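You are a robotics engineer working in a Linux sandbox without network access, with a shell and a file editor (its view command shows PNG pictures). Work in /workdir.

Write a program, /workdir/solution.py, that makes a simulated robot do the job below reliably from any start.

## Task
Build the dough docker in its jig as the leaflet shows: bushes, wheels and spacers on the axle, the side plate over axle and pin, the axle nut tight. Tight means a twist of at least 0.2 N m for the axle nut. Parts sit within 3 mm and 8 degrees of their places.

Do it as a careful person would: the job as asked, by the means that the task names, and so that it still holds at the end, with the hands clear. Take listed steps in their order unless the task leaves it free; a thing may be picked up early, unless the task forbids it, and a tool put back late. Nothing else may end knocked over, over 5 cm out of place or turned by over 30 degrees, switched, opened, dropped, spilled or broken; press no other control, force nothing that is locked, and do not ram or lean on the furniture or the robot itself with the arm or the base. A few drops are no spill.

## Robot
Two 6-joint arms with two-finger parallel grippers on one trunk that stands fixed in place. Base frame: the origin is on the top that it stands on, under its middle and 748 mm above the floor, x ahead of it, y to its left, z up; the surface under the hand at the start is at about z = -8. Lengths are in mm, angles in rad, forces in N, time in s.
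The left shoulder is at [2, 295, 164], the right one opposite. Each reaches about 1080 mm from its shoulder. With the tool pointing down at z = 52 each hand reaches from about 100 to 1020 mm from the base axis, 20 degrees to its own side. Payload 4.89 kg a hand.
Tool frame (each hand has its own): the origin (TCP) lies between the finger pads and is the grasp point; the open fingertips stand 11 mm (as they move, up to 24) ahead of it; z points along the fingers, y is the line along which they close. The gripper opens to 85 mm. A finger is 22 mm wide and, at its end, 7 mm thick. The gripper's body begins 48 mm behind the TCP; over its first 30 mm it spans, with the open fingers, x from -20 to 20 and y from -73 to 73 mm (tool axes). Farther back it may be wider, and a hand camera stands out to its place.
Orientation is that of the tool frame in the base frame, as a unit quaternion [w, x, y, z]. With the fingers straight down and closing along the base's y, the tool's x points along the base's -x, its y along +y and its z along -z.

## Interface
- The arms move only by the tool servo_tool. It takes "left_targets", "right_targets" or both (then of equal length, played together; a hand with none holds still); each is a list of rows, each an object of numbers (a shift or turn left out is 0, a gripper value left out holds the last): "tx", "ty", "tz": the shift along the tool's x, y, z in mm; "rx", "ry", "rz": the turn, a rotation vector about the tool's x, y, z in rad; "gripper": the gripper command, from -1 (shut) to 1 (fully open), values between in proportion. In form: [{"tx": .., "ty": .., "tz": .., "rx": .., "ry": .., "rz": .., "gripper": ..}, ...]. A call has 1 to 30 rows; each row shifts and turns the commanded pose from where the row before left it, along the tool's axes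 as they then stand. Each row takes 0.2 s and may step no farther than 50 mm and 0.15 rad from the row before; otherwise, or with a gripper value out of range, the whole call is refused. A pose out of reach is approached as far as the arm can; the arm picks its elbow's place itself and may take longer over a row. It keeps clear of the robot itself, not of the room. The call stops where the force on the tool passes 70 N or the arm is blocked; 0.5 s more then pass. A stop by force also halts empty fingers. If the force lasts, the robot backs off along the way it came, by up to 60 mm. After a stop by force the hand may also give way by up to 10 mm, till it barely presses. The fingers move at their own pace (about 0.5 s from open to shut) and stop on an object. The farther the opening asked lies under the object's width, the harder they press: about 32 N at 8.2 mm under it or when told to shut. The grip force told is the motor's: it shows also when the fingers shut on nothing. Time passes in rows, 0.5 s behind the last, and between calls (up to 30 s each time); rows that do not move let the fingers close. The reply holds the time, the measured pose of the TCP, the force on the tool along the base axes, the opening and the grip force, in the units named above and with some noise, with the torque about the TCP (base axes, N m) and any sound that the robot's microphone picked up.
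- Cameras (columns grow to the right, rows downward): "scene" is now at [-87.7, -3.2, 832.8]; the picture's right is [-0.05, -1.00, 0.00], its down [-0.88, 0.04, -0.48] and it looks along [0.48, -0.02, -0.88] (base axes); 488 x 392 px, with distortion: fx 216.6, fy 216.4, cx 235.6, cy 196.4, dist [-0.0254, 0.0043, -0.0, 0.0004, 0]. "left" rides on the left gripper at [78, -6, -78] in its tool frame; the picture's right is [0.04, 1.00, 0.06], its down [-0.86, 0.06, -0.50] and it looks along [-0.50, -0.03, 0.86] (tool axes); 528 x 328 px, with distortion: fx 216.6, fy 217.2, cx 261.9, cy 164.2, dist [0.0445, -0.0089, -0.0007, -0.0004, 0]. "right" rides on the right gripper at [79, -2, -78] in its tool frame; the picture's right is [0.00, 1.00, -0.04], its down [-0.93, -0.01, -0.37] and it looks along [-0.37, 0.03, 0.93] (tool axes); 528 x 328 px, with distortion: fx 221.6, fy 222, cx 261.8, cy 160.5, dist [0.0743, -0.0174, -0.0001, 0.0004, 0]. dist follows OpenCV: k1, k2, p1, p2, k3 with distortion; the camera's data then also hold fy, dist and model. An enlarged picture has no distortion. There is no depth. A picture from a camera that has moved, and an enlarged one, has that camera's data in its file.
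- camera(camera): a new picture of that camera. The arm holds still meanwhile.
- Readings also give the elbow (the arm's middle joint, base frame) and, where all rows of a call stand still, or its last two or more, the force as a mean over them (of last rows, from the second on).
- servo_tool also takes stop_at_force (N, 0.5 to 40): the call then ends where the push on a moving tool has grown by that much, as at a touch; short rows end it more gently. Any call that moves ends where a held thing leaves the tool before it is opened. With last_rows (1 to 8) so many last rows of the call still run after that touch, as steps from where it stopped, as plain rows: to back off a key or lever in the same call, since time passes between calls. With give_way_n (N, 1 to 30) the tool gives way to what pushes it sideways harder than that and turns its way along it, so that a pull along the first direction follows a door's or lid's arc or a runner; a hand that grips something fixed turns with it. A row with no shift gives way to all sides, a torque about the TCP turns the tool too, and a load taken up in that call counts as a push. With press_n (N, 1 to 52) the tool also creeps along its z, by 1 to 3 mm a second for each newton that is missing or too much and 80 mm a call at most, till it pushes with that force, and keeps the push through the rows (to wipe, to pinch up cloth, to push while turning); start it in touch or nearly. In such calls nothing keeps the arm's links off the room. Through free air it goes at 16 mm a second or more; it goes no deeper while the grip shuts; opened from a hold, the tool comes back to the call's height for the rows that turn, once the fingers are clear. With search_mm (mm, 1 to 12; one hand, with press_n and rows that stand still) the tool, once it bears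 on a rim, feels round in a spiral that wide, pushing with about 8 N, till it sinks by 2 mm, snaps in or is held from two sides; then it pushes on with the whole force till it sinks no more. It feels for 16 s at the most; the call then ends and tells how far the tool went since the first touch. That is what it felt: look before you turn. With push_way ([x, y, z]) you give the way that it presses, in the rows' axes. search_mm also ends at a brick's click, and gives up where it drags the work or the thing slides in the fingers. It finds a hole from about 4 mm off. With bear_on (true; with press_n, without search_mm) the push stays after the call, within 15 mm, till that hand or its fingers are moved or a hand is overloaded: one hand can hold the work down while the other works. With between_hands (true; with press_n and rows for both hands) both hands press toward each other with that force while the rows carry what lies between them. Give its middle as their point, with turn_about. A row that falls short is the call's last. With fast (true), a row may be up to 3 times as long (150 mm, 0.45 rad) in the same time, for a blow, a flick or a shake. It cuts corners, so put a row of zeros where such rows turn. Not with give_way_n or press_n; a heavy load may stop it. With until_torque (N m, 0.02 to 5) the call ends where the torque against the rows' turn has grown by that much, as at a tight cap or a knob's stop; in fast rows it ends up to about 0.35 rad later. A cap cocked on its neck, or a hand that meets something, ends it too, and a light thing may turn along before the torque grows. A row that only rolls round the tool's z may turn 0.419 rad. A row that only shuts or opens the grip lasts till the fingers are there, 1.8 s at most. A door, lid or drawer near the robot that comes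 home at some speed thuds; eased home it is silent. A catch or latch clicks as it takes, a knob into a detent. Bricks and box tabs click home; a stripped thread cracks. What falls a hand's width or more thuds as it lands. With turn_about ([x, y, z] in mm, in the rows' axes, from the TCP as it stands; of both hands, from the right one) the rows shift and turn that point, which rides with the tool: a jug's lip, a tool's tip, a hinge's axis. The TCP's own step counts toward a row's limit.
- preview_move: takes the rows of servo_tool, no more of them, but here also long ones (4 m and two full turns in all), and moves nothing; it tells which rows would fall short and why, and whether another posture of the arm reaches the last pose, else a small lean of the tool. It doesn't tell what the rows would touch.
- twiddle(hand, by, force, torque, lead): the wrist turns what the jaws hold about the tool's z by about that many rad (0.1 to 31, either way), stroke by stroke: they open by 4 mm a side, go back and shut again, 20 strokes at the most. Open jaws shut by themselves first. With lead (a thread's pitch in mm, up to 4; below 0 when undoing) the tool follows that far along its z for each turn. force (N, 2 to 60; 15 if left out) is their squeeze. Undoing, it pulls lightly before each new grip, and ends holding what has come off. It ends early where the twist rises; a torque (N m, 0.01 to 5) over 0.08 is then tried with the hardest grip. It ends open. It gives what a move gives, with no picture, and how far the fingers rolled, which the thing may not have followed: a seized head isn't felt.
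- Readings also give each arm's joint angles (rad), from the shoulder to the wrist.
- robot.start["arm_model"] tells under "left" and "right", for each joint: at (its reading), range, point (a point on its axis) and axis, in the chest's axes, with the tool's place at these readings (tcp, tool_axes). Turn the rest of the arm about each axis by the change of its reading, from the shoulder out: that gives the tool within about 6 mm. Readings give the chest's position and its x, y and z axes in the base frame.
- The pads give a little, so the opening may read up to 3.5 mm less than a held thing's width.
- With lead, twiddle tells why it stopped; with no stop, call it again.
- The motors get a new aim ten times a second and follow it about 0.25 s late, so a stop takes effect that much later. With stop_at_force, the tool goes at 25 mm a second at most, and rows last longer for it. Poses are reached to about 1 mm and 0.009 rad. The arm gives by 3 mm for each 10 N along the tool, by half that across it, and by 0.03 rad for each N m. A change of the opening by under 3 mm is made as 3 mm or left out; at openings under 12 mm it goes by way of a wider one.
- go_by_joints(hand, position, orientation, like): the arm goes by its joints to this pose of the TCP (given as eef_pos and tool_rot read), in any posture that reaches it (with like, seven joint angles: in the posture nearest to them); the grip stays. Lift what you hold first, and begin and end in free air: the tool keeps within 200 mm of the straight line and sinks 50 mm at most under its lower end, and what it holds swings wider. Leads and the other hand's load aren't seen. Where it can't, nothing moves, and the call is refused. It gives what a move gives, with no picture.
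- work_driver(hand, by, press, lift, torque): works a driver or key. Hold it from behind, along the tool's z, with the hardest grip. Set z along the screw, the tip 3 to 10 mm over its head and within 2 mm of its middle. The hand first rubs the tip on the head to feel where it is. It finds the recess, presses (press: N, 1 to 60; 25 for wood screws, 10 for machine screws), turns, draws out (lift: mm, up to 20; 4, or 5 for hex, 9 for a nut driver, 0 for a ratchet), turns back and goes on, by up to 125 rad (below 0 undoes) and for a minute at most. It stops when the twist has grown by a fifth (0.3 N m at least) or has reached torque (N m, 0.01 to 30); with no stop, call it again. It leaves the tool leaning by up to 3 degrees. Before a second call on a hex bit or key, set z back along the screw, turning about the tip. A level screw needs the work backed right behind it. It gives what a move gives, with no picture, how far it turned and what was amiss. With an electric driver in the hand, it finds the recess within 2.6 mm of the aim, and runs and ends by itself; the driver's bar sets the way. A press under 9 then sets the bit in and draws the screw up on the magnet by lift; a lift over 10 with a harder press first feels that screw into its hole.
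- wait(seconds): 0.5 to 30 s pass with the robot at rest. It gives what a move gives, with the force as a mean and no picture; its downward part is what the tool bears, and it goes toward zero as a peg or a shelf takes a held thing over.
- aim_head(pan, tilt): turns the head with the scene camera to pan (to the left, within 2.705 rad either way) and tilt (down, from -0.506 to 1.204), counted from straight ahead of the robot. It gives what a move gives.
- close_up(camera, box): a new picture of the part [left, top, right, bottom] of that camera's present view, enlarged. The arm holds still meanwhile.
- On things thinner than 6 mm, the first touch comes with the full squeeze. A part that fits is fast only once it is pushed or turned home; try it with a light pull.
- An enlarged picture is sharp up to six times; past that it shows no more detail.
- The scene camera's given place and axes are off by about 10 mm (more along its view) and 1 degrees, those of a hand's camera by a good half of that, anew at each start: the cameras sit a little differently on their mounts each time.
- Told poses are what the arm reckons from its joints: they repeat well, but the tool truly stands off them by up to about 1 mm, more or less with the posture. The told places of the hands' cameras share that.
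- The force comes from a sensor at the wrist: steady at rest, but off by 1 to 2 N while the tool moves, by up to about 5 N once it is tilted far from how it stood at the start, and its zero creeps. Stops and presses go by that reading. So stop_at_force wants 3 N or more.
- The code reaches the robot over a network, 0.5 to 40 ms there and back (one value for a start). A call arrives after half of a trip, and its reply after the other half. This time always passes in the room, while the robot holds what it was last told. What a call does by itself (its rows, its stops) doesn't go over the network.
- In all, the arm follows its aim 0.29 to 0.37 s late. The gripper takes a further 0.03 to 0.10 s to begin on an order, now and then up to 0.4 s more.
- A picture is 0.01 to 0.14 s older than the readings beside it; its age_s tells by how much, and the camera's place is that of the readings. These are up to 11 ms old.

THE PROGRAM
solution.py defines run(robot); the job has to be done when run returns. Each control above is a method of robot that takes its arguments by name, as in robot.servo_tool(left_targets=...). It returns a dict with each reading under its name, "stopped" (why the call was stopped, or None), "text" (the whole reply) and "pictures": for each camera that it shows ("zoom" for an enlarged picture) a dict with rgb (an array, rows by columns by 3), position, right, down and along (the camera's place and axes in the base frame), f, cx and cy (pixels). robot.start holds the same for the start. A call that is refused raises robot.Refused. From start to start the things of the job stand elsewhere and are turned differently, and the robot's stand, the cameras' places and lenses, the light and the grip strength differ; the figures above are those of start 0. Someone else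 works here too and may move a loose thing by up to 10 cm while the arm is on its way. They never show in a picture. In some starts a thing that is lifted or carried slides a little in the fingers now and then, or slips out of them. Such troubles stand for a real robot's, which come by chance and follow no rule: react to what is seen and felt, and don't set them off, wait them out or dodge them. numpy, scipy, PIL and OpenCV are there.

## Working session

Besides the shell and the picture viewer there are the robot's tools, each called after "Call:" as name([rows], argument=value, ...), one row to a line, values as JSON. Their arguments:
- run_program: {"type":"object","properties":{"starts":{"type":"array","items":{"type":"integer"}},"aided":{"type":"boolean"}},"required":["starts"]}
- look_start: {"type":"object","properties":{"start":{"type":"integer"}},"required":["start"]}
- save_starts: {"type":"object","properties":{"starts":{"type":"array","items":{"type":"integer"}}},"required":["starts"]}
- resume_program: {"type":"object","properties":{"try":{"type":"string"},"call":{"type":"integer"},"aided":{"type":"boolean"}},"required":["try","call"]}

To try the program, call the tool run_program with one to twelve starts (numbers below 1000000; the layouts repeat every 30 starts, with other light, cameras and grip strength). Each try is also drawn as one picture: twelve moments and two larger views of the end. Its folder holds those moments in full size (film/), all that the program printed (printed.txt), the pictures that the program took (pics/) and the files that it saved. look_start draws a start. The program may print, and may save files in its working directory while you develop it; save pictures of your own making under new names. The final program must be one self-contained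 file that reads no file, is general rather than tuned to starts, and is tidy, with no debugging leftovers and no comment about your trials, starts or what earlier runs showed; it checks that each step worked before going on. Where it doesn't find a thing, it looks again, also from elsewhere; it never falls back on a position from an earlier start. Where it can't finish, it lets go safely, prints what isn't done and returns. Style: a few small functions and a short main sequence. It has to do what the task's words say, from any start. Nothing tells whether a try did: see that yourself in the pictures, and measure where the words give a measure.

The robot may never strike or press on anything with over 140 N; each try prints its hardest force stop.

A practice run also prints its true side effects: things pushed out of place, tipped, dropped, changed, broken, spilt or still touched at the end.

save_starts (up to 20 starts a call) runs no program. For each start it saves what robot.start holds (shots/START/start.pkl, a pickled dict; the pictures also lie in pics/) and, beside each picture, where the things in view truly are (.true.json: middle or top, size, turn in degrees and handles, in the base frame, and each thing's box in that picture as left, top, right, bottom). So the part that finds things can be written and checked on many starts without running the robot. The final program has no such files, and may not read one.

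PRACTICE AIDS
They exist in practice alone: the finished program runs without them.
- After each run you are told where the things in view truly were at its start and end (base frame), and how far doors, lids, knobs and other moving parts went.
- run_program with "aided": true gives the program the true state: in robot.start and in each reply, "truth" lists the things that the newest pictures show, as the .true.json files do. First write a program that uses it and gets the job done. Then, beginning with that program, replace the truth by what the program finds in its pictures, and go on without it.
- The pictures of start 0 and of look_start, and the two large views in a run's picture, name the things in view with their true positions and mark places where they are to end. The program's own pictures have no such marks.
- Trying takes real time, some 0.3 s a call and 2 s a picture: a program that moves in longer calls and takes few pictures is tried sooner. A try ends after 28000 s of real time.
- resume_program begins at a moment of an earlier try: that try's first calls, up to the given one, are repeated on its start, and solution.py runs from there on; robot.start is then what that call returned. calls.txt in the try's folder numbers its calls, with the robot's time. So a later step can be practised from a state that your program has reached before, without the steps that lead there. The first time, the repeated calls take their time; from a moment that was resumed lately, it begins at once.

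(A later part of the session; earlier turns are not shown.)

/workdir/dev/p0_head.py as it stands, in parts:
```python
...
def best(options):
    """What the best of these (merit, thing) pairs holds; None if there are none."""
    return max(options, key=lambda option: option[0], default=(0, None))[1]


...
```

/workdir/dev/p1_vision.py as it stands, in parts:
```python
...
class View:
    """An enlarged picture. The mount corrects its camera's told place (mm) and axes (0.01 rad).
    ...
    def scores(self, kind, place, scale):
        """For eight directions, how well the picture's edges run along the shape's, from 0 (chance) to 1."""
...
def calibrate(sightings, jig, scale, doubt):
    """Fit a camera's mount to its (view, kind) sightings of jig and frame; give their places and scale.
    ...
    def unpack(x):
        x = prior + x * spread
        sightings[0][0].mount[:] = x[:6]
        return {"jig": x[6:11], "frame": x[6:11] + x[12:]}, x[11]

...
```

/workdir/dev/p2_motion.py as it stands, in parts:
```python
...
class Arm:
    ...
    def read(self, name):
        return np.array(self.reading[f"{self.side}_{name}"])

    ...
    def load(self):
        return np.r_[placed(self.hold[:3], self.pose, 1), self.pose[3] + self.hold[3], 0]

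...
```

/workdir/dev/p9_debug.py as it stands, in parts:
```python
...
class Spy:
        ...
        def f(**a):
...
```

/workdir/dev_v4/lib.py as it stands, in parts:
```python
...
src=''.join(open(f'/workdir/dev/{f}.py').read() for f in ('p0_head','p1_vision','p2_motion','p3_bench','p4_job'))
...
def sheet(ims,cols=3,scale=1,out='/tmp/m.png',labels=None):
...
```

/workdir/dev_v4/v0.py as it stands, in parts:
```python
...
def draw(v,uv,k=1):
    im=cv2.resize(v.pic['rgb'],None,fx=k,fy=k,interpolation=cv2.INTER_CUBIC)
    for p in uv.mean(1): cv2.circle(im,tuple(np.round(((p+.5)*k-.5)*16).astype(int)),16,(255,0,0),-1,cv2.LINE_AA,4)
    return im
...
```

```bash
cd /workdir; cat dev/p4_job.py; cat dev/p9_debug.py
```

```text
# ---------------------------------------------------------------- finding things

def find_table(bench):
    """Find the table as the oblong whose rim is cooler in colour than what lies beyond; note the walls."""
    def contrast(place, band):
        rims = [oblong(-HALF_DEPTH - d, HALF_DEPTH + d, HALF_LENGTH + d, 0, 40) for d in (-band, band)]
        inside, outside = (np.log(view.colour(placed(rim, place, 1)) + 5) @ [-1, 0.75, 0.25] for rim in rims)
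        return np.clip(inside - outside, -0.2, 0.2).mean()

    view = bench.scene.look(bench.table[:3], 900)
    for band in (28, 12):
        places = [bench.table + band * np.array([x, y, 0, yaw / 400, 0])
                  for x, y, yaw in itertools.product(range(-5, 6), repeat=3)]
        bench.table = best((contrast(place, band), place) for place in places)
    bench.fixtures.update({"back wall": (bench.table, 1), "end wall": (bench.table - [0, 0, 0, np.pi / 2, 0], 1)})


def place_lookouts(bench):
    """Give each arm its lookouts, drawn in as far as the walls ask."""
    for arm in bench.arms.values():
        arm.lookouts = np.multiply(LOOKOUTS, [1.0, SIDE[arm.side], 1, SIDE[arm.side], 1])
        for pose, _ in itertools.product(arm.lookouts, range(15)):
            if bench.clearance(arm, pose, 85, balls(MAST)) < 30:
                pose[:2] *= 0.98
        arm.parked = arm.body(arm.lookouts[0])


def find_jig(bench):
    view = bench.scene.look([350, 0, 0], 350)
    score, place = view.match("jig", np.array([260, 0, bench.table[2], 0, 0]), bench.scale, 240,
                              np.arange(-0.8, 0.81, 0.025), 2)[0]
    if score < 0.33:
        raise Trouble("the jig is not to be seen")
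    bench.fixtures["jig"] = place, bench.scale


def find_leaflet(bench):
    view, found = bench.scene.look([[550, 0, 0], [700, 0, 250]], 380), []
    for scale, y in itertools.product(np.arange(0.86, 1.15, 0.02), range(-200, 201, 100)):
        place = np.array([620, y, bench.table[2], 0, 0])
        for reach, sway, cell in ((150, 0.5, 10), (40, 0.1, 7), (25, 0.05, 4)):
            score, place = view.match("leaflet", place, scale, reach, place[3] + np.linspace(-sway, sway, 13), cell)[0]
        found.append((score, place, scale))
    score, place, scale = max(found, key=lambda entry: entry[0])
    if score < 0.55:
        raise Trouble("the leaflet is not to be seen")
    bench.fixtures["leaflet"] = place, scale


def over_frame(bench, yaw, lean, offset):
    """The pose, turned against the jig, that has the frame's top at this offset in the tool's axes."""
    jig = bench.fixtures["jig"][0]
    pose = np.array([0, 0, 0, jig[3] + yaw, lean])
    pose[:3] = placed([26, 0, 155], jig, bench.scale) - tool_axes(pose) @ offset
    return pose


def overlook_jig(bench, arm):
    """Correct the jig's rough place by a look from high above it."""
    jig = bench.fixtures["jig"][0]
    bench.reach(arm, over_frame(bench, bench.random.normal(0, 0.1), 0, (-10, 0, 130)))
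    view = arm.camera.look_at("jig", jig, bench.scale, 50)
    place = best(view.match("jig", raised(jig, dz), bench.scale, 60, jig[3] + np.linspace(-0.06, 0.06, 7), 1.5)[0]
                 for dz in (-20, -10, 0, 10, 20))
    bench.fixtures["jig"] = raised(place, jig[2] - place[2]), bench.scale


def measure_jig(bench, arm):
    """Look at the jig from all round: that gives its place and size, and the hand camera's mount."""
    arm.camera.mount[:], sightings = 0, []
    if bench.other(arm).frame is None:
        overlook_jig(bench, arm)
    for yaw, lean, offset in ((0, 0, (40, 0, 110)), (1.3, 0, (0, 0, 60)), (1.3, 0.5, (0, 0, 60)),
                              (-1.3, -0.4, (0, 0, 60)), (-1.3, 0, (0, 0, 60)), (0, 0, (-26, 0, 50))):
        bench.reach(arm, over_frame(bench, yaw * SIDE[arm.side] + bench.random.normal(0, 0.03), lean, offset))
        sightings += [(arm.camera.look_at(kind, *bench.fixtures["jig"], 22), kind) for kind in ("jig", "frame")]
    places, bench.scale = calibrate(sightings, *bench.fixtures["jig"], 1)
    bench.fixtures["jig"], bench.table[2] = (places["jig"], bench.scale), places["jig"][2]
    arm.frame, arm.scale = sightings[-1][0].refine("frame", places["frame"], bench.scale), bench.scale


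def adjust_scene_camera(bench):
    calibrate([(bench.scene.look_at("jig", *bench.fixtures["jig"], 50), "jig")], *bench.fixtures["jig"], 0)


def from_lookouts(bench, look, *arguments):
    """Have a look, and have it again with the arms elsewhere while it fails."""
    for lookout in range(len(LOOKOUTS)):
        try:
            bench.park(lookout)
            return look(bench, *arguments)
        except Trouble as trouble:
            reason = trouble
    raise reason


def survey(bench, kind, lenience):
    """Search the whole table anew; the hand cameras join in while no part of this kind shows."""
    bench.wood = np.empty((0, 3))
    for camera in [bench.scene] + [arm.camera for arm in bench.arms.values()]:
        for tile in itertools.product((-290, -30, 230), range(-520, 521, 260)):
            bench.scan(camera, *(bench.table[:2] + tile), kind, lenience)
        if kind in dict(bench.parts):
            bench.surveyed = True
            return
    bench.astray.add(kind)
    raise Trouble(f"no {kind} is to be seen")


def search(bench, kind, lenience=0):
    """Whether a part of this kind is noted, after a survey if one is due."""
    if not bench.surveyed or kind not in dict(bench.parts):
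        with suppress(Trouble):
            from_lookouts(bench, survey, kind, lenience)
    return kind in dict(bench.parts)


def get_bearings(bench):
    find_table(bench)
    place_lookouts(bench)
    for look in (find_leaflet, find_jig):
        from_lookouts(bench, look)
    for arm in bench.arms.values():
        from_lookouts(bench, measure_jig, arm)
    for look in (adjust_scene_camera, find_leaflet):
        from_lookouts(bench, look)


def sightings(arm, kind, guess, reach, least, *ways):
    """(merit, place) wherever the hand camera shows such a part near the guess."""
    view = arm.camera.look_at(kind, guess, arm.scale, reach + 6)
    return view.spot(kind, guess, arm.scale, reach, least, *ways) if view else []


def sight(arm, kind, guess, reach):
    """The place of a level part that is expected near the guess, or None."""
    return best(sightings(arm, kind, guess, reach, 0.33, [tilt for tilt in TILTS[kind] if tilt % np.pi == 0]))


def locate(bench, arm, kind, guess):
    """The place of a loose part, or None. One that may lie on something is looked at from two sides."""
    guess = raised(guess, arm.frame[2] - guess[2])
    if kind not in bench.astray:
        return best(sightings(arm, kind, guess, 25, 0.5, TILTS[kind]))
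    asides = [np.r_[placed([20, y, 10], arm.pose, 1), arm.pose[3:]] for y in (-55, 55)]
    looks, slopes = [], []
    for pose in (arm.pose, best((bench.clearance(arm, p, arm.gap, bench.other(arm).parked), p) for p in asides)):
        bench.go(arm, pose)
        looks.append(sightings(arm, kind, guess, 25, 0.35, TILTS[kind], (0, 10, 20)))
        slopes.append(np.r_[arm.camera.slope(guess), 1, 0, 0])
    found, parallax = looks[0] + looks[1], slopes[0] - slopes[1]
    for (merit, first), (more, second) in itertools.product(*looks):
        apart = change(kind, first, second + (first[2] - second[2]) * slopes[1])
        rise = apart @ parallax / (parallax @ parallax)
        rise = rise if first[2] + rise > guess[2] + 3 else guess[2] - first[2]
        misfit = np.linalg.norm((apart - rise * parallax) * [1, 1, 0, 10, 40])
        found.append((merit + more - 0.04 * misfit, first + rise * slopes[0]))
    return best(entry for entry in found if entry[0] > 0.8)


def find_rider(bench, arm, kind, place):
    """The (kind, place) of a part that lies on this one, or None."""
    top, reach = raised(place, arm.scale * HEIGHT[kind]), 0.8 * RADIUS[kind]
    view = arm.camera.look(top[:3], 55)
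    return best((merit, (other, spot)) for other in LOOKS if view and other != kind
                for merit, spot in view.spot(other, top, arm.scale, reach, LOOKS[other][0])
                if np.linalg.norm((spot - top)[:2]) < reach and not bench.blank(other, spot))


# ---------------------------------------------------------------- taking and setting down

WIDTH = {"bush": 18.2, "spacer": 23.7, "wheel": 53, "nut": 25.7, "plate": 26.2}
LEANS = (-0.55, -0.3, 0, 0.3, 0.6, 1.02)

# A grasp is fit if the part can be mounted as it is held. Any other one serves to lay the part
# elsewhere, with the hand at the lean that rights it best, and leaves it with the tilt `rest`.
Grasp = namedtuple("Grasp", "arm kind place pose width opening fit laying rest")


def pinch(point, yaw, lean, gap):
    """The pose that has the fingers' lowest corners at the point's height, on both sides of it."""
    pose = np.r_[raised(point, 11 * np.sin(abs(lean)))[:3], yaw, lean]
    pose[:3] -= tool_axes(pose)[:, 2] * fingertip(gap) + turn(yaw)[:, 0] * 8 * lean
    return pose


def grasps(arm, kind, place):
    """All the ways in which this hand might take the part. A tilted one can't be righted by a grasp across it."""
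    tilt, long = place[4], kind == "plate"
    waist = arm.scale * (WAIST[kind] * np.cos(tilt) + tilting(kind, tilt)[1][2])
    length = 2 * RADIUS[kind] * abs(np.cos(tilt)) + HEIGHT[kind] * np.sin(tilt)
    steps = range(0, 20, 5 if long or 0 < tilt < np.pi else 2 if kind == "wheel" else 1)
    for step, lean, play, shift in itertools.product(steps, LEANS, (14, 7), (0, -20, 20) if long else (0,)):
        across = steps.step == 5 and step % 2
        width = arm.scale * (length if across else WIDTH[kind])
        point = placed([0 if across else shift, 0, max(waist - shift * tilt - 6, 1.2)], place, 1)
        pose = arm.unwound(pinch(point, place[3] + step * np.pi / 10, lean, width))
        flat = 0.25 + wrap(lean + (tilt if step else -tilt) - 0.25, 2 * np.pi if kind == "nut" else np.pi)
        laying = lean if across else np.clip(flat, min(LEANS), max(LEANS))
        fit = not (lean or tilt or shift or across)
        yield Grasp(arm, kind, place, pose, width, min(width + play, 85), fit, laying, abs(flat - laying))


def choose(bench, parts):
    """The grasp with the most room and the least bother; one like those already tried counts less."""
    def merit(grasp, clutter):
        arm, _, place, pose, width, opening, fit, _, rest = grasp
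        room = bench.ease(arm, pose, opening, clutter)
        bother = 1.5 * (not fit) + 3 * rest + abs(pose[4]) + 0.1 * abs(pose[3]) - SIDE[arm.side] * pose[1] / 1000
        bother += sum(bench.random.uniform(0, 2) + (old.arm is arm) * (1 + np.cos(pose[3] - old.pose[3])) / 2
                      for old in bench.tried if np.linalg.norm((place - old.place)[:2]) < 20)
        return min(room, 3) + min(room, 20) / 20 + (opening - width) / 10 - bother

    parts = [(kind, place, bench.clutter(place)) for kind, place in parts]
    return best((merit(grasp, clutter), grasp) for kind, place, clutter in parts for arm in bench.arms.values()
                for grasp in grasps(arm, kind, place))


def approach(bench, parts):
    """Bring an open hand over one of these parts; give the grasp as a close look corrects it."""
    for allowed in (6, 8, 12):
        grasp = choose(bench, parts)
        arm, kind, known = grasp[:3]
        bench.tried.append(grasp)
        bench.reach(arm, backed(grasp.pose, HOVER))
        arm.grip(grasp.opening)
        bench.forget(known)
        place = locate(bench, arm, kind, known)
        if place is None:
            bench.blanks.append((kind, known))
            break
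        bench.note(kind, place)
        parts, shift = [(kind, place)], change(kind, known, place)
        if np.linalg.norm(shift * [1, 1, 1, 40, 40]) < allowed:
            return grasp._replace(place=place, pose=grasp.pose + shift)
        bench.tried.pop()
    bench.scan(arm.camera, *known[:2], kind)
    raise Trouble(f"the {kind} is not where it was seen")


def approach_cover(bench):
    """Bring a hand over the largest part that rests on something; give the grasp to lay it aside, or None."""
    for kind, place in sorted(bench.parts, key=lambda part: -RADIUS[part[0]]):
        bench.astray.add(kind)
        with suppress(Trouble):
            grasp = approach(bench, [(kind, place)])
            if grasp.place[2] > grasp.arm.frame[2] + 3 or 0 < grasp.place[4] < np.pi / 2:
                return grasp._replace(fit=False)
            bench.tried.pop()
    return None


def approach_next(bench, kind):
    """Bring a hand over a part of this kind, or over one that covers it. In the end, doubtful places will do."""
    if not search(bench, kind):
        cover, bench.blanks = approach_cover(bench), []
        if cover:
            return cover
        if not search(bench, kind, lenience=0.25):
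            raise Stuck(f"no {kind} is to be seen")
    grasp = approach(bench, [part for part in bench.parts if part[0] == kind])
    rider = find_rider(bench, *grasp[:3])
    if rider:
        bench.astray.add(rider[0])
        return approach(bench, [rider])._replace(fit=False)
    return grasp


def take(bench, grasp):
    """Feel down to the part and shut the fingers on it. For the thin plate, they first feel for the table."""
    arm, kind, place, pose, width, opening = grasp[:6]
    deeper, tolerance = 4 if kind == "plate" else 0, 3 if grasp.fit else 10
    bench.go(arm, backed(pose, HOVER - 10))
    if arm.feel(backed(pose, 5), 6) or arm.feel(raised(pose, -deeper), 4, 1) or deeper:
        arm.move(raised(arm.pose, fingertip(width) - fingertip(opening) + 0.8))
    if arm.pose[2] > pose[2] + 16:
        raise Trouble(f"something is in the way at the {kind}")
    arm.grip(max(width - tolerance - 3, 0))
    bench.forget(place)
    if abs(arm.gap - width) > tolerance:
        arm.grip(opening)
        raise Trouble(f"the fingers missed the {kind}")
    arm.holds, arm.hold = kind, np.r_[(place - arm.pose)[:3] @ turn(pose[3]) * [1, 0, 1], place[3] - pose[3]]
    arm.grip(0)


def free_spot(bench, grasp):
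    """The (place, pose) at which the grasped part is best laid on the table, to be easy to take again."""
    arm, clutter, options = grasp.arm, np.vstack([bench.clutter(), [*grasp.place[:3], 30]]), []
    for x, y in itertools.product(range(200, 500, 30), range(-330, 331, 30)):
        ball = np.array([[x, y, arm.frame[2], RADIUS[arm.holds]]])
        free = min(bench.room(ball)[0] - 30, gap_between(ball, clutter), np.hypot(x, abs(y) - abs(arm.base[1])) - 300)
        for yaw in (arm.pose[3], 0, -1.5, 1.5) if free > 5 else ():
            poses = [pinch(ball[0], yaw, lean, arm.gap) for lean in (grasp.laying, grasp.pose[4], 0)]
            room = min(15, *(bench.ease(arm, pose, arm.gap + 12, clutter) for pose in poses))
            merit = min(free, 40) + 3 * room - np.linalg.norm((poses[0] - arm.pose) * [1, 1, 0, 50, 0]) / 20
            options.append((merit, (np.r_[ball[0, :3], yaw + arm.hold[3], 0], poses[0])))
    return best(options)


def lay_down(bench, arm):
    """Lay the held part on a free spot of the table."""
    bench.rise(arm)
    place, pose = free_spot(bench, bench.tried[-1])
    bench.reach(arm, raised(pose, HOVER))
    if not arm.feel(raised(pose, 10), 5):
        arm.feel(raised(pose, -4), 4, 1)
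    bench.note(arm.holds, place)
    arm.let_go()
    arm.move(raised(pose, HOVER))


# ---------------------------------------------------------------- building

STEPS = ["bush"] + ["wheel", "spacer"] * 4 + ["wheel", "bush", "plate", "nut"]
FIRST_SEAT, SHOULDER, AXLE_TIP = 21.3, 151.8, 167.5
STAGGER, PALM, PITCH, TORQUE = np.pi / 20, 42, 1.0, 0.35
ATTEMPTS = 30


def seat(arm, step):
    """Where this step's part belongs, as this hand sees the frame. The wheels' pins are staggered."""
    kind = STEPS[step]
    stacked = FIRST_SEAT + sum(HEIGHT[under] for under in STEPS[:step])
    foot = {"plate": (26, 0, SHOULDER), "nut": (0, 0, SHOULDER + HEIGHT["plate"])}.get(kind, (0, 0, stacked))
    stagger = (STAGGER if step % 4 == 3 else -STAGGER) if kind == "wheel" else 0
    return np.r_[placed(foot, arm.frame, arm.scale), arm.frame[3] + stagger, 0]


def headroom(arm, place):
    """How far the axle's tip stands above this place."""
    return arm.frame[2] + arm.scale * AXLE_TIP - place[2]


def height_on_axle(bench, arm, step):
    """How far above its seat this step's part shows on the axle: 0 if it is home, None if it isn't there."""
    kind, goal = STEPS[step], seat(arm, step)
    for yaw in (0, 0.7, -0.7):
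        try:
            bench.reach(arm, over_frame(bench, yaw, -0.25, (-30, 0, 65)))
        except Trouble:
            continue
        for height in (0, headroom(arm, goal) - 4):
            place, slope = sight(arm, kind, raised(goal, height), 10), arm.camera.slope(raised(goal, height))
            if place is not None:
                offset = (goal - place)[:2]
                rise = offset @ slope / (slope @ slope) if height else 0
                if np.linalg.norm(offset - rise * slope) < 3:
                    return height + rise
    return None


def line_up(bench, arm, goal):
    """Bring the held part over the axle and look how it sits; give the pose that puts it at the goal."""
    kind, pose = arm.holds, np.r_[goal[:2], goal[2] - arm.hold[2], goal[3], 0]
    bench.reach(arm, raised(pose, headroom(arm, goal) + 25))
    place = sight(arm, kind, arm.load, 12)
    if place is None or place[4] or np.linalg.norm((place - arm.load)[:2]) > 1.8 + 0.2 * len(bench.tried):
        raise Trouble(f"the {kind} has slid in the fingers")
    twist = change(kind, place, goal)[3]
    pose[:2], pose[3] = (goal[:3] + turn(twist) @ (arm.pose[:3] - place[:3]))[:2], arm.pose[3] + twist
    arm.move(raised(pose, headroom(arm, goal) + 6))
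    return pose


def take_on_axle(bench, arm, step, height):
    """Grip a part where it is caught on the axle; give the pose that puts it in its seat."""
    grasp = next(grasp for grasp in grasps(arm, STEPS[step], raised(seat(arm, step), height)) if grasp.fit)
    bench.tried.append(grasp)
    arm.grip(grasp.opening)
    take(bench, grasp)
    return raised(grasp.pose, -height)


def lower(arm, pose, enough):
    """Feel the held part down toward the pose, till it is no more than this much above it."""
    aim, first = pose[:2], raised(pose, max(enough - 6, -2))
    for attempt in range(6):
        arm.feel(np.r_[aim, min(first[2], arm.pose[2]), first[3:]], 9, 1.5)
        if np.linalg.norm((arm.pose - pose)[:2]) > 7:
            break
        if arm.pose[2] < pose[2] + enough:
            return
        if attempt > 1:
            arm.search()
        aim = arm.pose[:2]
    raise Trouble(f"the {arm.holds} does not go on")


def tighten(bench, arm):
    """Run the nut down till it is tight; one that has jammed before is eased off first."""
    arm.holds = None
    if bench.tight:
        bench.tight = False
        arm.call("twiddle", hand=arm.side, by=-6, lead=-PITCH)
    for _ in range(6):
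        stop = arm.call("twiddle", hand=arm.side, by=20, lead=PITCH, torque=TORQUE)
        bench.tight = "torque asked" in (stop or "")
        if bench.tight:
            return


def push_home(bench, arm, step, pose):
    """Put the held part down the axle toward the pose and let go of it."""
    kind, above = STEPS[step], headroom(arm, seat(arm, step))
    lower(arm, pose, above - {"nut": 1.5, "plate": 11}.get(kind, 20))
    if kind == "nut":
        tighten(bench, arm)
    else:
        arm.feel(raised(pose, max(-2, above + arm.hold[2] - PALM)), 6)
    arm.let_go()
    arm.move(raised(arm.pose, pose[2] + above + 25 - arm.pose[2]))


def advance(bench, step, height):
    """Do what this step's part needs next: to be laid down, pushed on from this height on the axle, or fetched."""
    if bench.loaded_arm():
        return lay_down(bench, bench.loaded_arm())
    if height is not None:
        arm = bench.arm_at_axle()
        return push_home(bench, arm, step, take_on_axle(bench, arm, step, height))
    grasp = approach_next(bench, STEPS[step])
    take(bench, grasp)
    if grasp.fit:
        push_home(bench, grasp.arm, step, line_up(bench, grasp.arm, seat(grasp.arm, step)))


def build(bench, step):
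    """Do one step of the leaflet, anew as long as its part doesn't show in its seat."""
    kind, height, bench.tried = STEPS[step], None, []
    for _ in range(ATTEMPTS):
        try:
            advance(bench, step, height)
        except Trouble as trouble:
            print(f"step {step + 1}: {trouble}")
            if not bench.loaded_arm():
                bench.surveyed = False
                bench.astray.add(kind)
        arm = bench.arm_at_axle()
        height = height_on_axle(bench, arm, step) if arm and not arm.holds else None
        if height == 0 and (bench.tight or kind != "nut"):
            return
    raise Stuck(f"the {kind} could not be fitted")


def run(robot):
    bench, done = Bench(robot), 0
    try:
        get_bearings(bench)
        for step in range(len(STEPS)):
            build(bench, step)
            done += 1
    except (Stuck, Trouble, robot.Refused) as trouble:
        print(f"Stopped: {trouble}. Not fitted: {', '.join(STEPS[done:])}.")
    try:
        if bench.loaded_arm():
            lay_down(bench, bench.loaded_arm())
        bench.park()
    except (Trouble, robot.Refused) as trouble:
        print(f"The hands are not parked: {trouble}.")


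# ======== debugging (not in the final)
import pickle,time
np.set_printoptions(precision=1,suppress=True,linewidth=170)
LOG=open('log.txt','w'); SIGHTS=[]; PICS=[]
def log(*a): print(*a,file=LOG,flush=True)
def fmt(x):
    if isinstance(x,np.ndarray): return '['+' '.join(('%.1f' if i<3 else '%.2f')%v for i,v in enumerate(x))+']' if x.ndim==1 else str(x.shape)
    if isinstance(x,(tuple,list)): return '('+','.join(fmt(v) for v in x if not isinstance(v,Bench))+')'
    if isinstance(x,Arm): return x.side
    if isinstance(x,Camera): return x.name
    if isinstance(x,float): return '%.1f'%x
    return str(x)
def traced(f):
    def g(*a,**k):
        log('>',f.__name__,fmt(a)); t=time.process_time()
        try: r=f(*a,**k)
        except Exception as e: log('! ',f.__name__,repr(e)); raise
        log('<',f.__name__,fmt(r),'cpu %.1f'%(time.process_time()-t)); return r
    g.__name__=f.__name__
    return g
for _n in 'find_jig find_leaflet measure_jig adjust_scene_camera locate approach approach_cover find_rider take free_spot height_on_axle take_on_axle line_up lower tighten build'.split(): globals()[_n]=traced(globals()[_n])
_survey=survey
def survey(b,kind,*a):
    t=time.process_time()
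    try: _survey(b,kind,*a)
    finally: log('SURVEY',kind,len(b.parts),fmt(sorted(b.parts,key=lambda p:p[0]!=kind)),'wood',len(b.wood),'cpu %.0f'%(time.process_time()-t))
_sightings=sightings
def sightings(arm,kind,guess,*a):
    n=len(PICS); f=_sightings(arm,kind,guess,*a); r=best(f)
    if len(PICS)>n:
        v=View(PICS[-1],arm.camera.mount,kind=="nut")
        SIGHTS.append(dict(n=n,call=PICS[-1]['call'],side=arm.side,kind=kind,guess=guess,found=r,mount=arm.camera.mount.copy(),scale=arm.scale,pose=arm.pose,holds=arm.holds,args=a))
        T=[(t['centre'],t['tilt']) for t in PICS[-1]['truth'] or [] if kind in t['name'] and np.linalg.norm(t['centre']-raised(guess,7)[:3])<(35 if guess[2]<5 else 12)]
        log('  SIGHT',PICS[-1]['call'],kind,fmt(guess),'->',None if r is None else fmt(np.r_[r[:3]-guess[:3],r[3:]])+' ev %.2f'%v.evidence(kind,r,arm.scale),T or '')
    return f
_init=Bench.__init__; BENCH=[]
def _i(s,r): _init(s,r); BENCH.append(s)
Bench.__init__=_i
class Spy:
    def __init__(s,r): s.r=r; s.start=r.start; s.Refused=r.Refused; s.n=0
    def __getattr__(s,k):
        def f(**a):
            r=getattr(s.r,k)(**a); s.n+=1
            if k=='close_up': PICS.append(dict(r['pictures']['zoom'],call=s.n,cam=a['camera'],truth=r.get('truth')))
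            elif k=='preview_move':
                if 'fall short' in r['text']: log('   preview',r['text'][:200].replace('\n',' '))
            elif k!='camera':
                h=a.get('hand') or ('left' if 'left_targets' in a else 'right')
                extra=[l for l in r['text'].split('\n') if l and not l.startswith(('left_','right_','t:','chest','head','stopped','left joints','right joints'))]
                log('   %d %s %s t%.0f'%(s.n,k[:5],h[0],r['t']),len(a.get(h+'_targets',[])),{x:y for x,y in a.items() if 'targets' not in x} or '',r[h+'_eef_pos'],'F',r[h+'_ft_force'],'gap',r[h+'_finger_gap'],r[h+'_grasp_force'],(r['stopped'] or '').replace('; the commanded pose now lies on the row\'s line, as far along as the tool got',''),extra or '')
            return r
        return f
_run=run
def run(robot):
    t=time.time(); spy=Spy(robot)
    try:
        _run(spy)
        if 'EXTRA' in globals(): EXTRA(BENCH[0])
    finally:
        b=BENCH[0]
        log('FIX',fmt(b.table),{k:(fmt(p),round(s,3)) for k,(p,s) in b.fixtures.items()},[(fmt(a.frame),a.scale,fmt(a.camera.mount)) for a in b.arms.values()])
        pickle.dump(dict(pics=PICS,sights=SIGHTS,fix=b.fixtures,table=b.table,scene=b.scene.mount,arms={s:(a.frame,a.scale,a.camera.mount) for s,a in b.arms.items()}),open('dbg.pkl','wb'))
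        print('real %.0f s, %d calls, %d pics'%(time.time()-t,spy.n,len(PICS)))
```

```bash
cd /workdir; cat dev/calset.py dev/caltest.py dev/cv.py dev/lib.py dev/tv.py; cat dev/mk.sh; grep -n "measure_jig\|FIX" runs/028_start19/log.txt | cut -c1-400; nproc; free -g
```

```text
exec(open('/workdir/dev/tv.py').read())
S=[]
for f in sorted(glob.glob('/workdir/runs/01[23]*/dbg.pkl')+glob.glob('/workdir/runs/02[1-9]*/dbg.pkl')):
    d=pickle.load(open(f,'rb'))
    if not d['sights'] or any(a[0] is None for a in d['arms'].values()): continue
    first=d['sights'][0]['call']
    for side in SIDE:
        P=[{k:x for k,x in p.items() if k!='truth'} for p in d['pics'] if p['cam']==side and p['call']<first][(side=='left'):][:12]
        if len(P)==12 and P[1]['call']==P[0]['call']+1: S.append(dict(name=f.split('/')[-2][1:].replace('start','')+side[0],P=P,frame=np.r_[d['arms']['left'][0][:4],0],scale=d['arms']['left'][1]))
pickle.dump(S,open('/workdir/dev/calset.pkl','wb')); print(len(S))
import os; os.environ['OMP_NUM_THREADS']='1'
exec(open('/workdir/dev/tv.py').read())
cv2.setNumThreads(1)
from multiprocessing import Pool
S=pickle.load(open('/workdir/dev/calset.pkl','rb'))
exec(src[src.index('def calibrate'):src.index('class Camera')].replace("return unpack(best(fits))","return *unpack(best(fits)),np.array([f[0] for f in fits[1:]])").replace('< 0.5:','< 0:'))
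def work(i):
    s=S[i]; m=np.zeros(6); t=time.time(); r=np.random.default_rng(i); L=s['name'][-1]=='l'
    V=[(View(p,m),('jig','frame')[i%2]) for i,p in enumerate(s['P'])]
    pl,sc,F=calibrate(V,s['frame']+L*r.normal(0,[6,6,4,.015,0]),.97 if L else s['scale'],1)
    return '%-7s %s %.3f best %.2f hits %2d first %.2f minview %.2f mz %.0f %.0fs'%(s['name'],(pl['frame']-s['frame'])[:3].round(1),sc-s['scale'],F.max(),(F>F.max()-.01).sum(),F[0],min(v.scores(k,pl[k],sc).mean() for v,k in V),m[2],time.time()-t)
with Pool(2) as P: print('\n'.join(P.map(work,range(len(S)),1)))
# cv.py RUN side : calibration overlays
exec(open('/workdir/dev/tv.py').read())
d=pickle.load(open('/workdir/runs/'+sys.argv[1]+'/dbg.pkl','rb')); side=sys.argv[2]; frame,sc,m=d['arms'][side]
P=[p for p in d['pics'] if p['cam']==side][(side=='left'):][:12]; ims=[];lab=[]
for i,p in enumerate(P):
    v=View(p,m); k=('jig','frame')[i%2]; im=v.rgb.copy(); draw(im,v,k,frame,sc); ims.append(im); lab.append('%d %.2f'%(p['call'],v.scores(k,frame,sc).mean()))
sheet(ims,4,0.65,labels=lab); print(lab)
import sys,glob,pickle,time,os
src=''.join(open(f'/workdir/dev/{f}.py').read() for f in ('p0_head','p1_vision','p2_motion','p3_bench','p4_job'))
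exec(compile(src,'sol','exec'))
np.set_printoptions(precision=2,suppress=True,linewidth=170)
from PIL import Image,ImageDraw
def load5():
    D={}
    for f in sorted(glob.glob('/workdir/runs/00[78]*/d5.pkl')):
        D[int(f.split('start')[1].split('/')[0])]=pickle.load(open(f,'rb'))
    return dict(sorted(D.items()))
def sheet(ims,cols=3,scale=1,out='/tmp/m.png',labels=None):
    ims=[Image.fromarray(np.uint8(i)) for i in ims]
    W=max(i.width for i in ims);H=max(i.height for i in ims)
    m=Image.new('RGB',(W*cols,H*((len(ims)+cols-1)//cols))); d=ImageDraw.Draw(m)
    for i,im in enumerate(ims):
        m.paste(im,((i%cols)*W,(i//cols)*H))
        if labels: d.text(((i%cols)*W+3,(i//cols)*H+3),str(labels[i]),fill=(255,255,0))
    if scale!=1: m=m.resize((int(m.width*scale),int(m.height*scale)),Image.LANCZOS)
    m.save(out)
def draw(im,v,kind,place,scale,col=(0,255,0)):
    for s in v.project(placed(edges(kind,place,scale,v.eye),place,scale)):
        if np.abs(s).max()<5000: cv2.line(im,tuple(np.int32(s[0]*16)),tuple(np.int32(s[1]*16)),col,1,cv2.LINE_AA,4)
import types
def fake_bench(start):
    return Bench(types.SimpleNamespace(start=start))
def setpose(arm,pose):
    arm.reading={arm.side+'_eef_pos':np.array(pose[:3],float),arm.side+'_tool_rot':np.roll(Rotation.from_matrix(tool_axes(pose)).as_quat(),1),arm.side+'_finger_gap':85,arm.side+'_grasp_force':0}
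exec(open('/workdir/dev/lib.py').read())
def views(d):
    for p in d['pics']:
        yield p,(d['scene'] if p['cam']=='scene' else d['arms'][p['cam']][2])
class Lite(View):
    def __init__(self,picture,mount):
        self.rgb, self.mount, self.picture = picture["rgb"], mount, picture
        self.axes = np.array([picture["right"], picture["down"], picture["along"]])
        self.focal, self.middle = picture["f"], np.array([picture["cx"], picture["cy"]])
def crop(v,pt,mm=45,n=160,im=None):
    c=v.project(np.array(pt[:3],float)); r=mm*v.focal/np.linalg.norm(pt[:3]-v.eye)
    M=np.float32([[n/2/r,0,n/2-c[0]*n/2/r],[0,n/2/r,n/2-c[1]*n/2/r]])
    return cv2.warpAffine(v.rgb if im is None else im,M,(n,n),flags=cv2.INTER_CUBIC)
#!/bin/bash
cd /workdir/dev; cat p0_head.py p1_vision.py p2_motion.py p3_bench.py p4_job.py "$@" > ../solution.py; python3 -m py_compile ../solution.py && wc -l ../solution.py
7:> measure_jig (left)
15:< measure_jig None cpu 21.8
17:> measure_jig (right)
24:!  measure_jig Trouble('the pictures of the jig do not agree')
27:> measure_jig (right)
35:!  measure_jig Trouble('the pictures of the jig do not agree')
38:> measure_jig (right)
46:!  measure_jig Trouble('the pictures of the jig do not agree')
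50:> measure_jig (right)
58:!  measure_jig Trouble('the pictures of the jig do not agree')
60:FIX [356.0 -28.0 -4.6 0.18 0.00] {'back wall': ('[356.0 -28.0 -4.6 0.18 0.00]', 1), 'end wall': ('[356.0 -28.0 -5.0 -1.39 0.00]', 1), 'leaflet': ('[660.0 107.0 -5.0 0.10 0.00]', np.float64(0.96)), 'jig': ('[272.6 -33.6 -4.6 0.20 0.00]', np.float64(0.958))} [('[272.6 -33.3 -4.6 0.20 0.00]', np.float64(0.9578937309771693), '[4.2 0.1 3.1 0.87 0.14 0.70]'), ('None', None, '[2.0 -20.4 57.9 5.61 9.65
2
               total        used        free      shared  buff/cache   available
Mem:               3           0           3           0           0           3
Swap:              0           0           0
```

```bash
cd /workdir; cat > dev/c19.py <<'E'
exec(open('/workdir/dev/tv.py').read())
d=pickle.load(open('/workdir/runs/028_start19/dbg.pkl','rb')); frame,sc,_=d['arms']['left']
P=[p for p in d['pics'] if p['cam']=='right']
exec(src[src.index('def calibrate'):src.index('class Camera')].replace("return unpack(best(fits))","return *unpack(best(fits)),fits").replace('< 0.54:','< 0:'))
for r in range(4):
    m=np.zeros(6)
    V=[(View(p,m),('jig','frame')[i%2]) for i,p in enumerate(P[12*r:12*r+12])]
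    pl,s,F=calibrate(V,*d['fix']['jig'],1)
    print(r,np.round([f[0] for f in F],2),pl['frame']-frame,s,m)
    print([round(v.scores(k,pl[k],s).mean(),2) for v,k in V])
    if r==0:
        ims=[]
        for v,k in V:
            im=v.rgb.copy(); draw(im,v,k,pl[k],s); ims.append(im)
        sheet(ims,4,0.75)
E
python3 dev/c19.py
```

```text
0 [0.   0.21 0.19 0.22 0.14 0.22 0.22 0.18 0.16 0.19 0.24 0.15 0.11] [ 5.75 -7.83  0.37 -0.01  0.  ] 0.9528465114864457 [-22.04   9.3    8.45  -3.12  -6.95   0.62]
[np.float64(0.5), np.float64(0.14), np.float64(0.43), np.float64(-0.01), np.float64(0.43), np.float64(-0.01), np.float64(0.36), np.float64(-0.02), np.float64(0.43), np.float64(0.01), np.float64(0.58), np.float64(0.01)]
1 [0.   0.21 0.23 0.17 0.16 0.26 0.25 0.23 0.08 0.19 0.15 0.15 0.07] [ -6.83 -32.46  -3.73  -0.01   0.  ] 0.9908789724940403 [  8.29 -11.65  -4.19   4.43   3.35   2.17]
[np.float64(0.39), np.float64(0.0), np.float64(0.53), np.float64(-0.04), np.float64(0.33), np.float64(-0.0), np.float64(0.56), np.float64(0.01), np.float64(0.56), np.float64(0.06), np.float64(0.67), np.float64(0.0)]
2 [0.   0.19 0.24 0.2  0.15 0.19 0.25 0.2  0.15 0.21 0.18 0.2  0.05] [11.93 -3.02 -3.62 -0.05  0.  ] 0.9626944840222166 [-5.73  8.03  5.64 -2.74 -1.08 -0.07]
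[np.float64(0.53), np.float64(0.02), np.float64(0.46), np.float64(-0.02), np.float64(0.47), np.float64(0.1), np.float64(0.36), np.float64(0.01), np.float64(0.45), np.float64(0.02), np.float64(0.59), np.float64(0.03)]
3 [0.   0.25 0.21 0.23 0.12 0.24 0.19 0.27 0.2  0.19 0.24 0.22 0.05] [ 4.71 -6.72  0.66 -0.03  0.  ] 0.9550349736327104 [-17.02   8.89   7.36  -3.03  -5.16   0.16]
[np.float64(0.57), np.float64(0.03), np.float64(0.48), np.float64(0.02), np.float64(0.49), np.float64(0.15), np.float64(0.38), np.float64(0.02), np.float64(0.53), np.float64(-0.04), np.float64(0.6), np.float64(0.03)]
```

View /tmp/m.png

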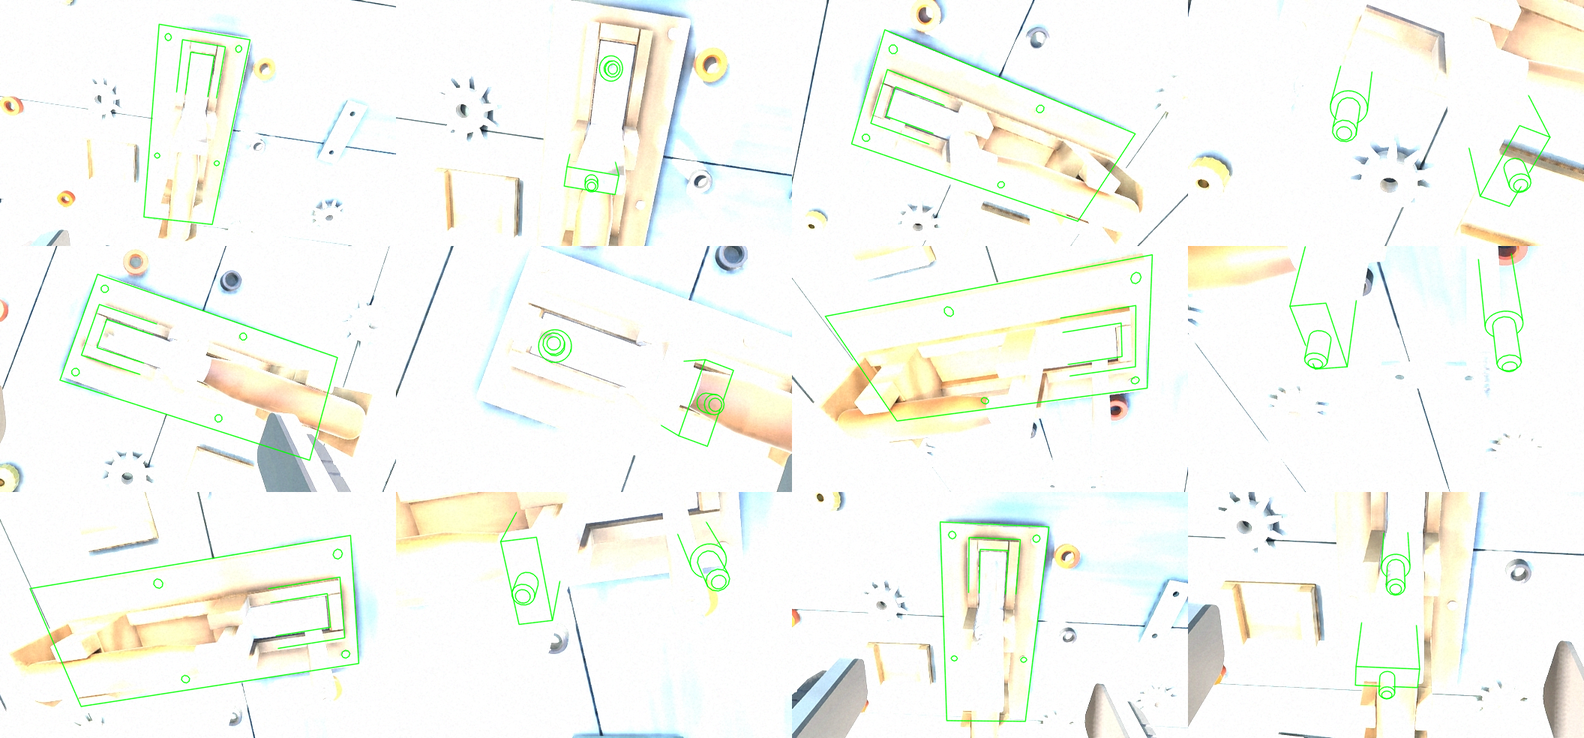

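```bash
cd /workdir; ls shots | tr '\n' ' '; cat > dev/expo.py <<'E'
import glob,pickle,numpy as np
R=[]
for f in glob.glob('/workdir/shots/*/start.pkl'):
    s=pickle.load(open(f,'rb')); n=int(f.split('/')[-2])
    R.append((n,[ (int(np.median(s['pictures'][c]['rgb'][:200])), round(float((s['pictures'][c]['rgb'][:200].min(2)>247).mean()),2)) for c in ('scene','left','right')]))
for n,r in sorted(R): print(n,r, '***' if max(x[1] for x in r)>0.1 else '')
E
python3 dev/expo.py
```

```text
0 1 10 11 2 3 4 5 6 7 8 9 0 [(120, 0.04), (124, 0.0), (125, 0.0)] 
1 [(76, 0.03), (73, 0.0), (80, 0.0)] 
2 [(116, 0.0), (118, 0.0), (133, 0.0)] 
3 [(91, 0.0), (134, 0.0), (155, 0.01)] 
4 [(116, 0.06), (101, 0.0), (106, 0.0)] 
5 [(75, 0.0), (131, 0.0), (91, 0.0)] 
6 [(106, 0.01), (95, 0.0), (102, 0.0)] 
7 [(83, 0.0), (77, 0.0), (79, 0.0)] 
8 [(125, 0.07), (144, 0.0), (139, 0.0)] 
9 [(100, 0.11), (129, 0.0), (144, 0.04)] ***
10 [(86, 0.0), (86, 0.0), (109, 0.0)] 
11 [(69, 0.0), (86, 0.0), (97, 0.0)] 
```

Call:
save_starts(starts=[19,49,79,109,2000,2001,2002,2003,2004,2005,2006,2007,2008,2009,2010,2011,2012,2013,2014,2015])

```text
shots/19: start.pkl, pics/000_scene.true.json, pics/000_right.true.json, pics/000_left.true.json
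shots/49: start.pkl, pics/000_scene.true.json, pics/000_right.true.json, pics/000_left.true.json
shots/79: start.pkl, pics/000_scene.true.json, pics/000_right.true.json, pics/000_left.true.json
shots/109: start.pkl, pics/000_scene.true.json, pics/000_right.true.json, pics/000_left.true.json
shots/2000: start.pkl, pics/000_scene.true.json, pics/000_right.true.json, pics/000_left.true.json
shots/2001: start.pkl, pics/000_scene.true.json, pics/000_right.true.json, pics/000_left.true.json
shots/2002: start.pkl, pics/000_scene.true.json, pics/000_right.true.json, pics/000_left.true.json
shots/2003: start.pkl, pics/000_scene.true.json, pics/000_right.true.json, pics/000_left.true.json
shots/2004: start.pkl, pics/000_scene.true.json, pics/000_right.true.json, pics/000_left.true.json
shots/2005: start.pkl, pics/000_scene.true.json, pics/000_right.true.json, pics/000_left.true.json
shots/2006: start.pkl, pics/000_scene.true.json, pics/000_right.true.json, pics/000_left.true.json
shots/2007: start.pkl, 
shots/2008: start.pkl, pics/000_scene.true.json, pics/000_right.true.json, pics/000_left.true.json
shots/2009: start.pkl, pics/000_scene.true.json, pics/000_right.true.json, pics/000_left.true.json
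shots/2010: start.pkl, pics/000_scene.true.json, pics/000_right.true.json, pics/000_left.true.json
shots/2011: start.pkl, pics/000_scene.true.json, pics/000_right.true.json, pics/000_left.true.json
shots/2012: start.pkl, pics/000_scene.true.json, pics/000_right.true.json, pics/000_left.true.json
shots/2013: start.pkl, pics/000_scene.true.json, pics/000_right.true.json, pics/000_left.true.json
shots/2014: start.pkl, pics/000_scene.true.json, pics/000_right.true.json, pics/000_left.true.json
shots/2015: start.pkl, pics/000_scene.true.json, pics/000_right.true.json, pics/000_left.true.json
```

```bash
cd /workdir; cat > dev/expo2.py <<'E'
import glob,pickle,numpy as np
seen=set()
for f in sorted(glob.glob('/workdir/runs/0[12]*/dbg.pkl')):
    n=int(f.split('start')[1].split('/')[0])
    if n in seen: continue
    d=pickle.load(open(f,'rb')); out=[]
    for c in ('scene','left','right'):
        P=[p['rgb'] for p in d['pics'] if p['cam']==c][:12]
        if P: out.append((int(np.median(P[0])),round(float(np.mean([(p.min(2)>247).mean() for p in P])),2)))
    if len(out)==3: seen.add(n); print(n,out,'***' if max(o[1] for o in out)>.05 else '')
E
python3 dev/expo2.py
```

```text
1 [(81, 0.01), (79, 0.0), (77, 0.0)] 
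3 [(97, 0.0), (122, 0.0), (123, 0.0)] 
4 [(97, 0.0), (104, 0.0), (82, 0.0)] 
2 [(91, 0.0), (96, 0.0), (91, 0.0)] 
6 [(97, 0.0), (96, 0.0), (91, 0.0)] 
32 [(75, 0.0), (84, 0.0), (86, 0.0)] 
36 [(75, 0.0), (95, 0.0), (90, 0.0)] 
37 [(74, 0.0), (101, 0.0), (94, 0.01)] 
39 [(79, 0.0), (91, 0.0), (83, 0.0)] 
40 [(95, 0.0), (125, 0.01), (92, 0.0)] 
41 [(80, 0.0), (108, 0.0), (101, 0.0)] 
0 [(115, 0.01), (133, 0.0), (95, 0.0)] 
35 [(96, 0.0), (88, 0.01), (85, 0.0)] 
38 [(79, 0.0), (85, 0.0), (91, 0.0)] 
64 [(106, 0.0), (123, 0.0), (91, 0.0)] 
31 [(75, 0.0), (78, 0.0), (78, 0.0)] 
33 [(72, 0.0), (69, 0.0), (71, 0.0)] 
61 [(69, 0.0), (85, 0.0), (64, 0.0)] 
66 [(101, 0.0), (123, 0.0), (90, 0.0)] 
70 [(88, 0.0), (93, 0.0), (72, 0.0)] 
101 [(98, 0.02), (96, 0.0), (87, 0.0)] 
12 [(78, 0.0), (93, 0.0), (80, 0.0)] 
13 [(76, 0.0), (113, 0.0), (78, 0.0)] 
14 [(95, 0.01), (104, 0.0), (77, 0.0)] 
15 [(98, 0.0), (136, 0.0), (120, 0.0)] 
16 [(97, 0.01), (124, 0.01), (79, 0.0)] 
17 [(88, 0.01), (94, 0.0), (92, 0.0)] 
92 [(75, 0.0), (89, 0.0), (80, 0.0)] 
95 [(83, 0.0), (105, 0.01), (82, 0.0)] 
97 [(70, 0.0), (87, 0.0), (65, 0.0)] 
98 [(80, 0.0), (84, 0.0), (86, 0.0)] 
99 [(96, 0.01), (116, 0.0), (94, 0.0)] 
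18 [(85, 0.0), (82, 0.0), (73, 0.0)] 
19 [(79, 0.0), (92, 0.0), (255, 0.8)] ***
20 [(90, 0.0), (109, 0.0), (103, 0.0)] 
21 [(76, 0.0), (88, 0.0), (94, 0.0)] 
22 [(68, 0.0), (92, 0.0), (82, 0.0)] 
23 [(89, 0.0), (104, 0.0), (84, 0.0)] 
24 [(78, 0.0), (122, 0.01), (104, 0.01)] 
25 [(103, 0.01), (101, 0.0), (76, 0.0)] 
26 [(101, 0.0), (124, 0.01), (84, 0.0)] 
27 [(79, 0.0), (107, 0.01), (94, 0.0)] 
28 [(77, 0.0), (93, 0.0), (95, 0.0)] 
29 [(102, 0.0), (124, 0.0), (87, 0.0)] 
```

```bash
cd /workdir; python3 dev/expo.py | tail -20; python3 - <<'E'
exec(open('/workdir/dev/tv.py').read())
ims=[];lab=[]
for n in (19,49,79,109):
    s=pickle.load(open(f'/workdir/shots/{n}/start.pkl','rb'))
    print(s['right_eef_pos'],s['left_eef_pos'], [k for k in s['pictures']['right']])
    for c in ('scene','left','right'): ims.append(s['pictures'][c]['rgb']); lab.append(f'{n} {c}')
sheet(ims,3,0.7,labels=lab)
E
```

```text
19 [(83, 0.0), (98, 0.0), (255, 0.94)] ***
49 [(106, 0.0), (93, 0.0), (120, 0.0)] 
79 [(88, 0.07), (98, 0.0), (75, 0.0)] 
109 [(103, 0.0), (131, 0.0), (116, 0.02)] 
2000 [(88, 0.0), (90, 0.0), (86, 0.0)] 
2001 [(83, 0.0), (123, 0.0), (114, 0.0)] 
2002 [(103, 0.09), (115, 0.0), (130, 0.01)] 
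2003 [(104, 0.01), (93, 0.0), (93, 0.0)] 
2004 [(128, 0.0), (119, 0.0), (127, 0.0)] 
2005 [(65, 0.01), (56, 0.0), (93, 0.0)] 
2006 [(82, 0.0), (104, 0.0), (98, 0.0)] 
2007 [(97, 0.04), (83, 0.0), (91, 0.0)] 
2008 [(109, 0.04), (117, 0.0), (117, 0.0)] 
2009 [(101, 0.0), (127, 0.02), (134, 0.0)] 
2010 [(98, 0.0), (90, 0.0), (101, 0.0)] 
2011 [(108, 0.0), (84, 0.0), (67, 0.0)] 
2012 [(117, 0.0), (126, 0.0), (122, 0.0)] 
2013 [(99, 0.07), (112, 0.0), (138, 0.0)] 
2014 [(113, 0.0), (107, 0.0), (103, 0.0)] 
2015 [(113, 0.03), (134, 0.0), (121, 0.03)] 
[518.6, -324.0, 400.5] [529.2, 187.3, 392.9] ['position', 'right', 'down', 'along', 'f', 'cx', 'cy', 'fy', 'dist', 'model', 'age_s', 'rgb']
[476.8, -295.2, 400.2] [537.5, 160.4, 318.7] ['position', 'right', 'down', 'along', 'f', 'cx', 'cy', 'fy', 'dist', 'model', 'age_s', 'rgb']
[491.8, -269.2, 344.2] [538.7, 156.8, 352.9] ['position', 'right', 'down', 'along', 'f', 'cx', 'cy', 'fy', 'dist', 'model', 'age_s', 'rgb']
[604.8, -341.7, 346.2] [526.2, 194.3, 340.5] ['position', 'right', 'down', 'along', 'f', 'cx', 'cy', 'fy', 'dist', 'model', 'age_s', 'rgb']
```

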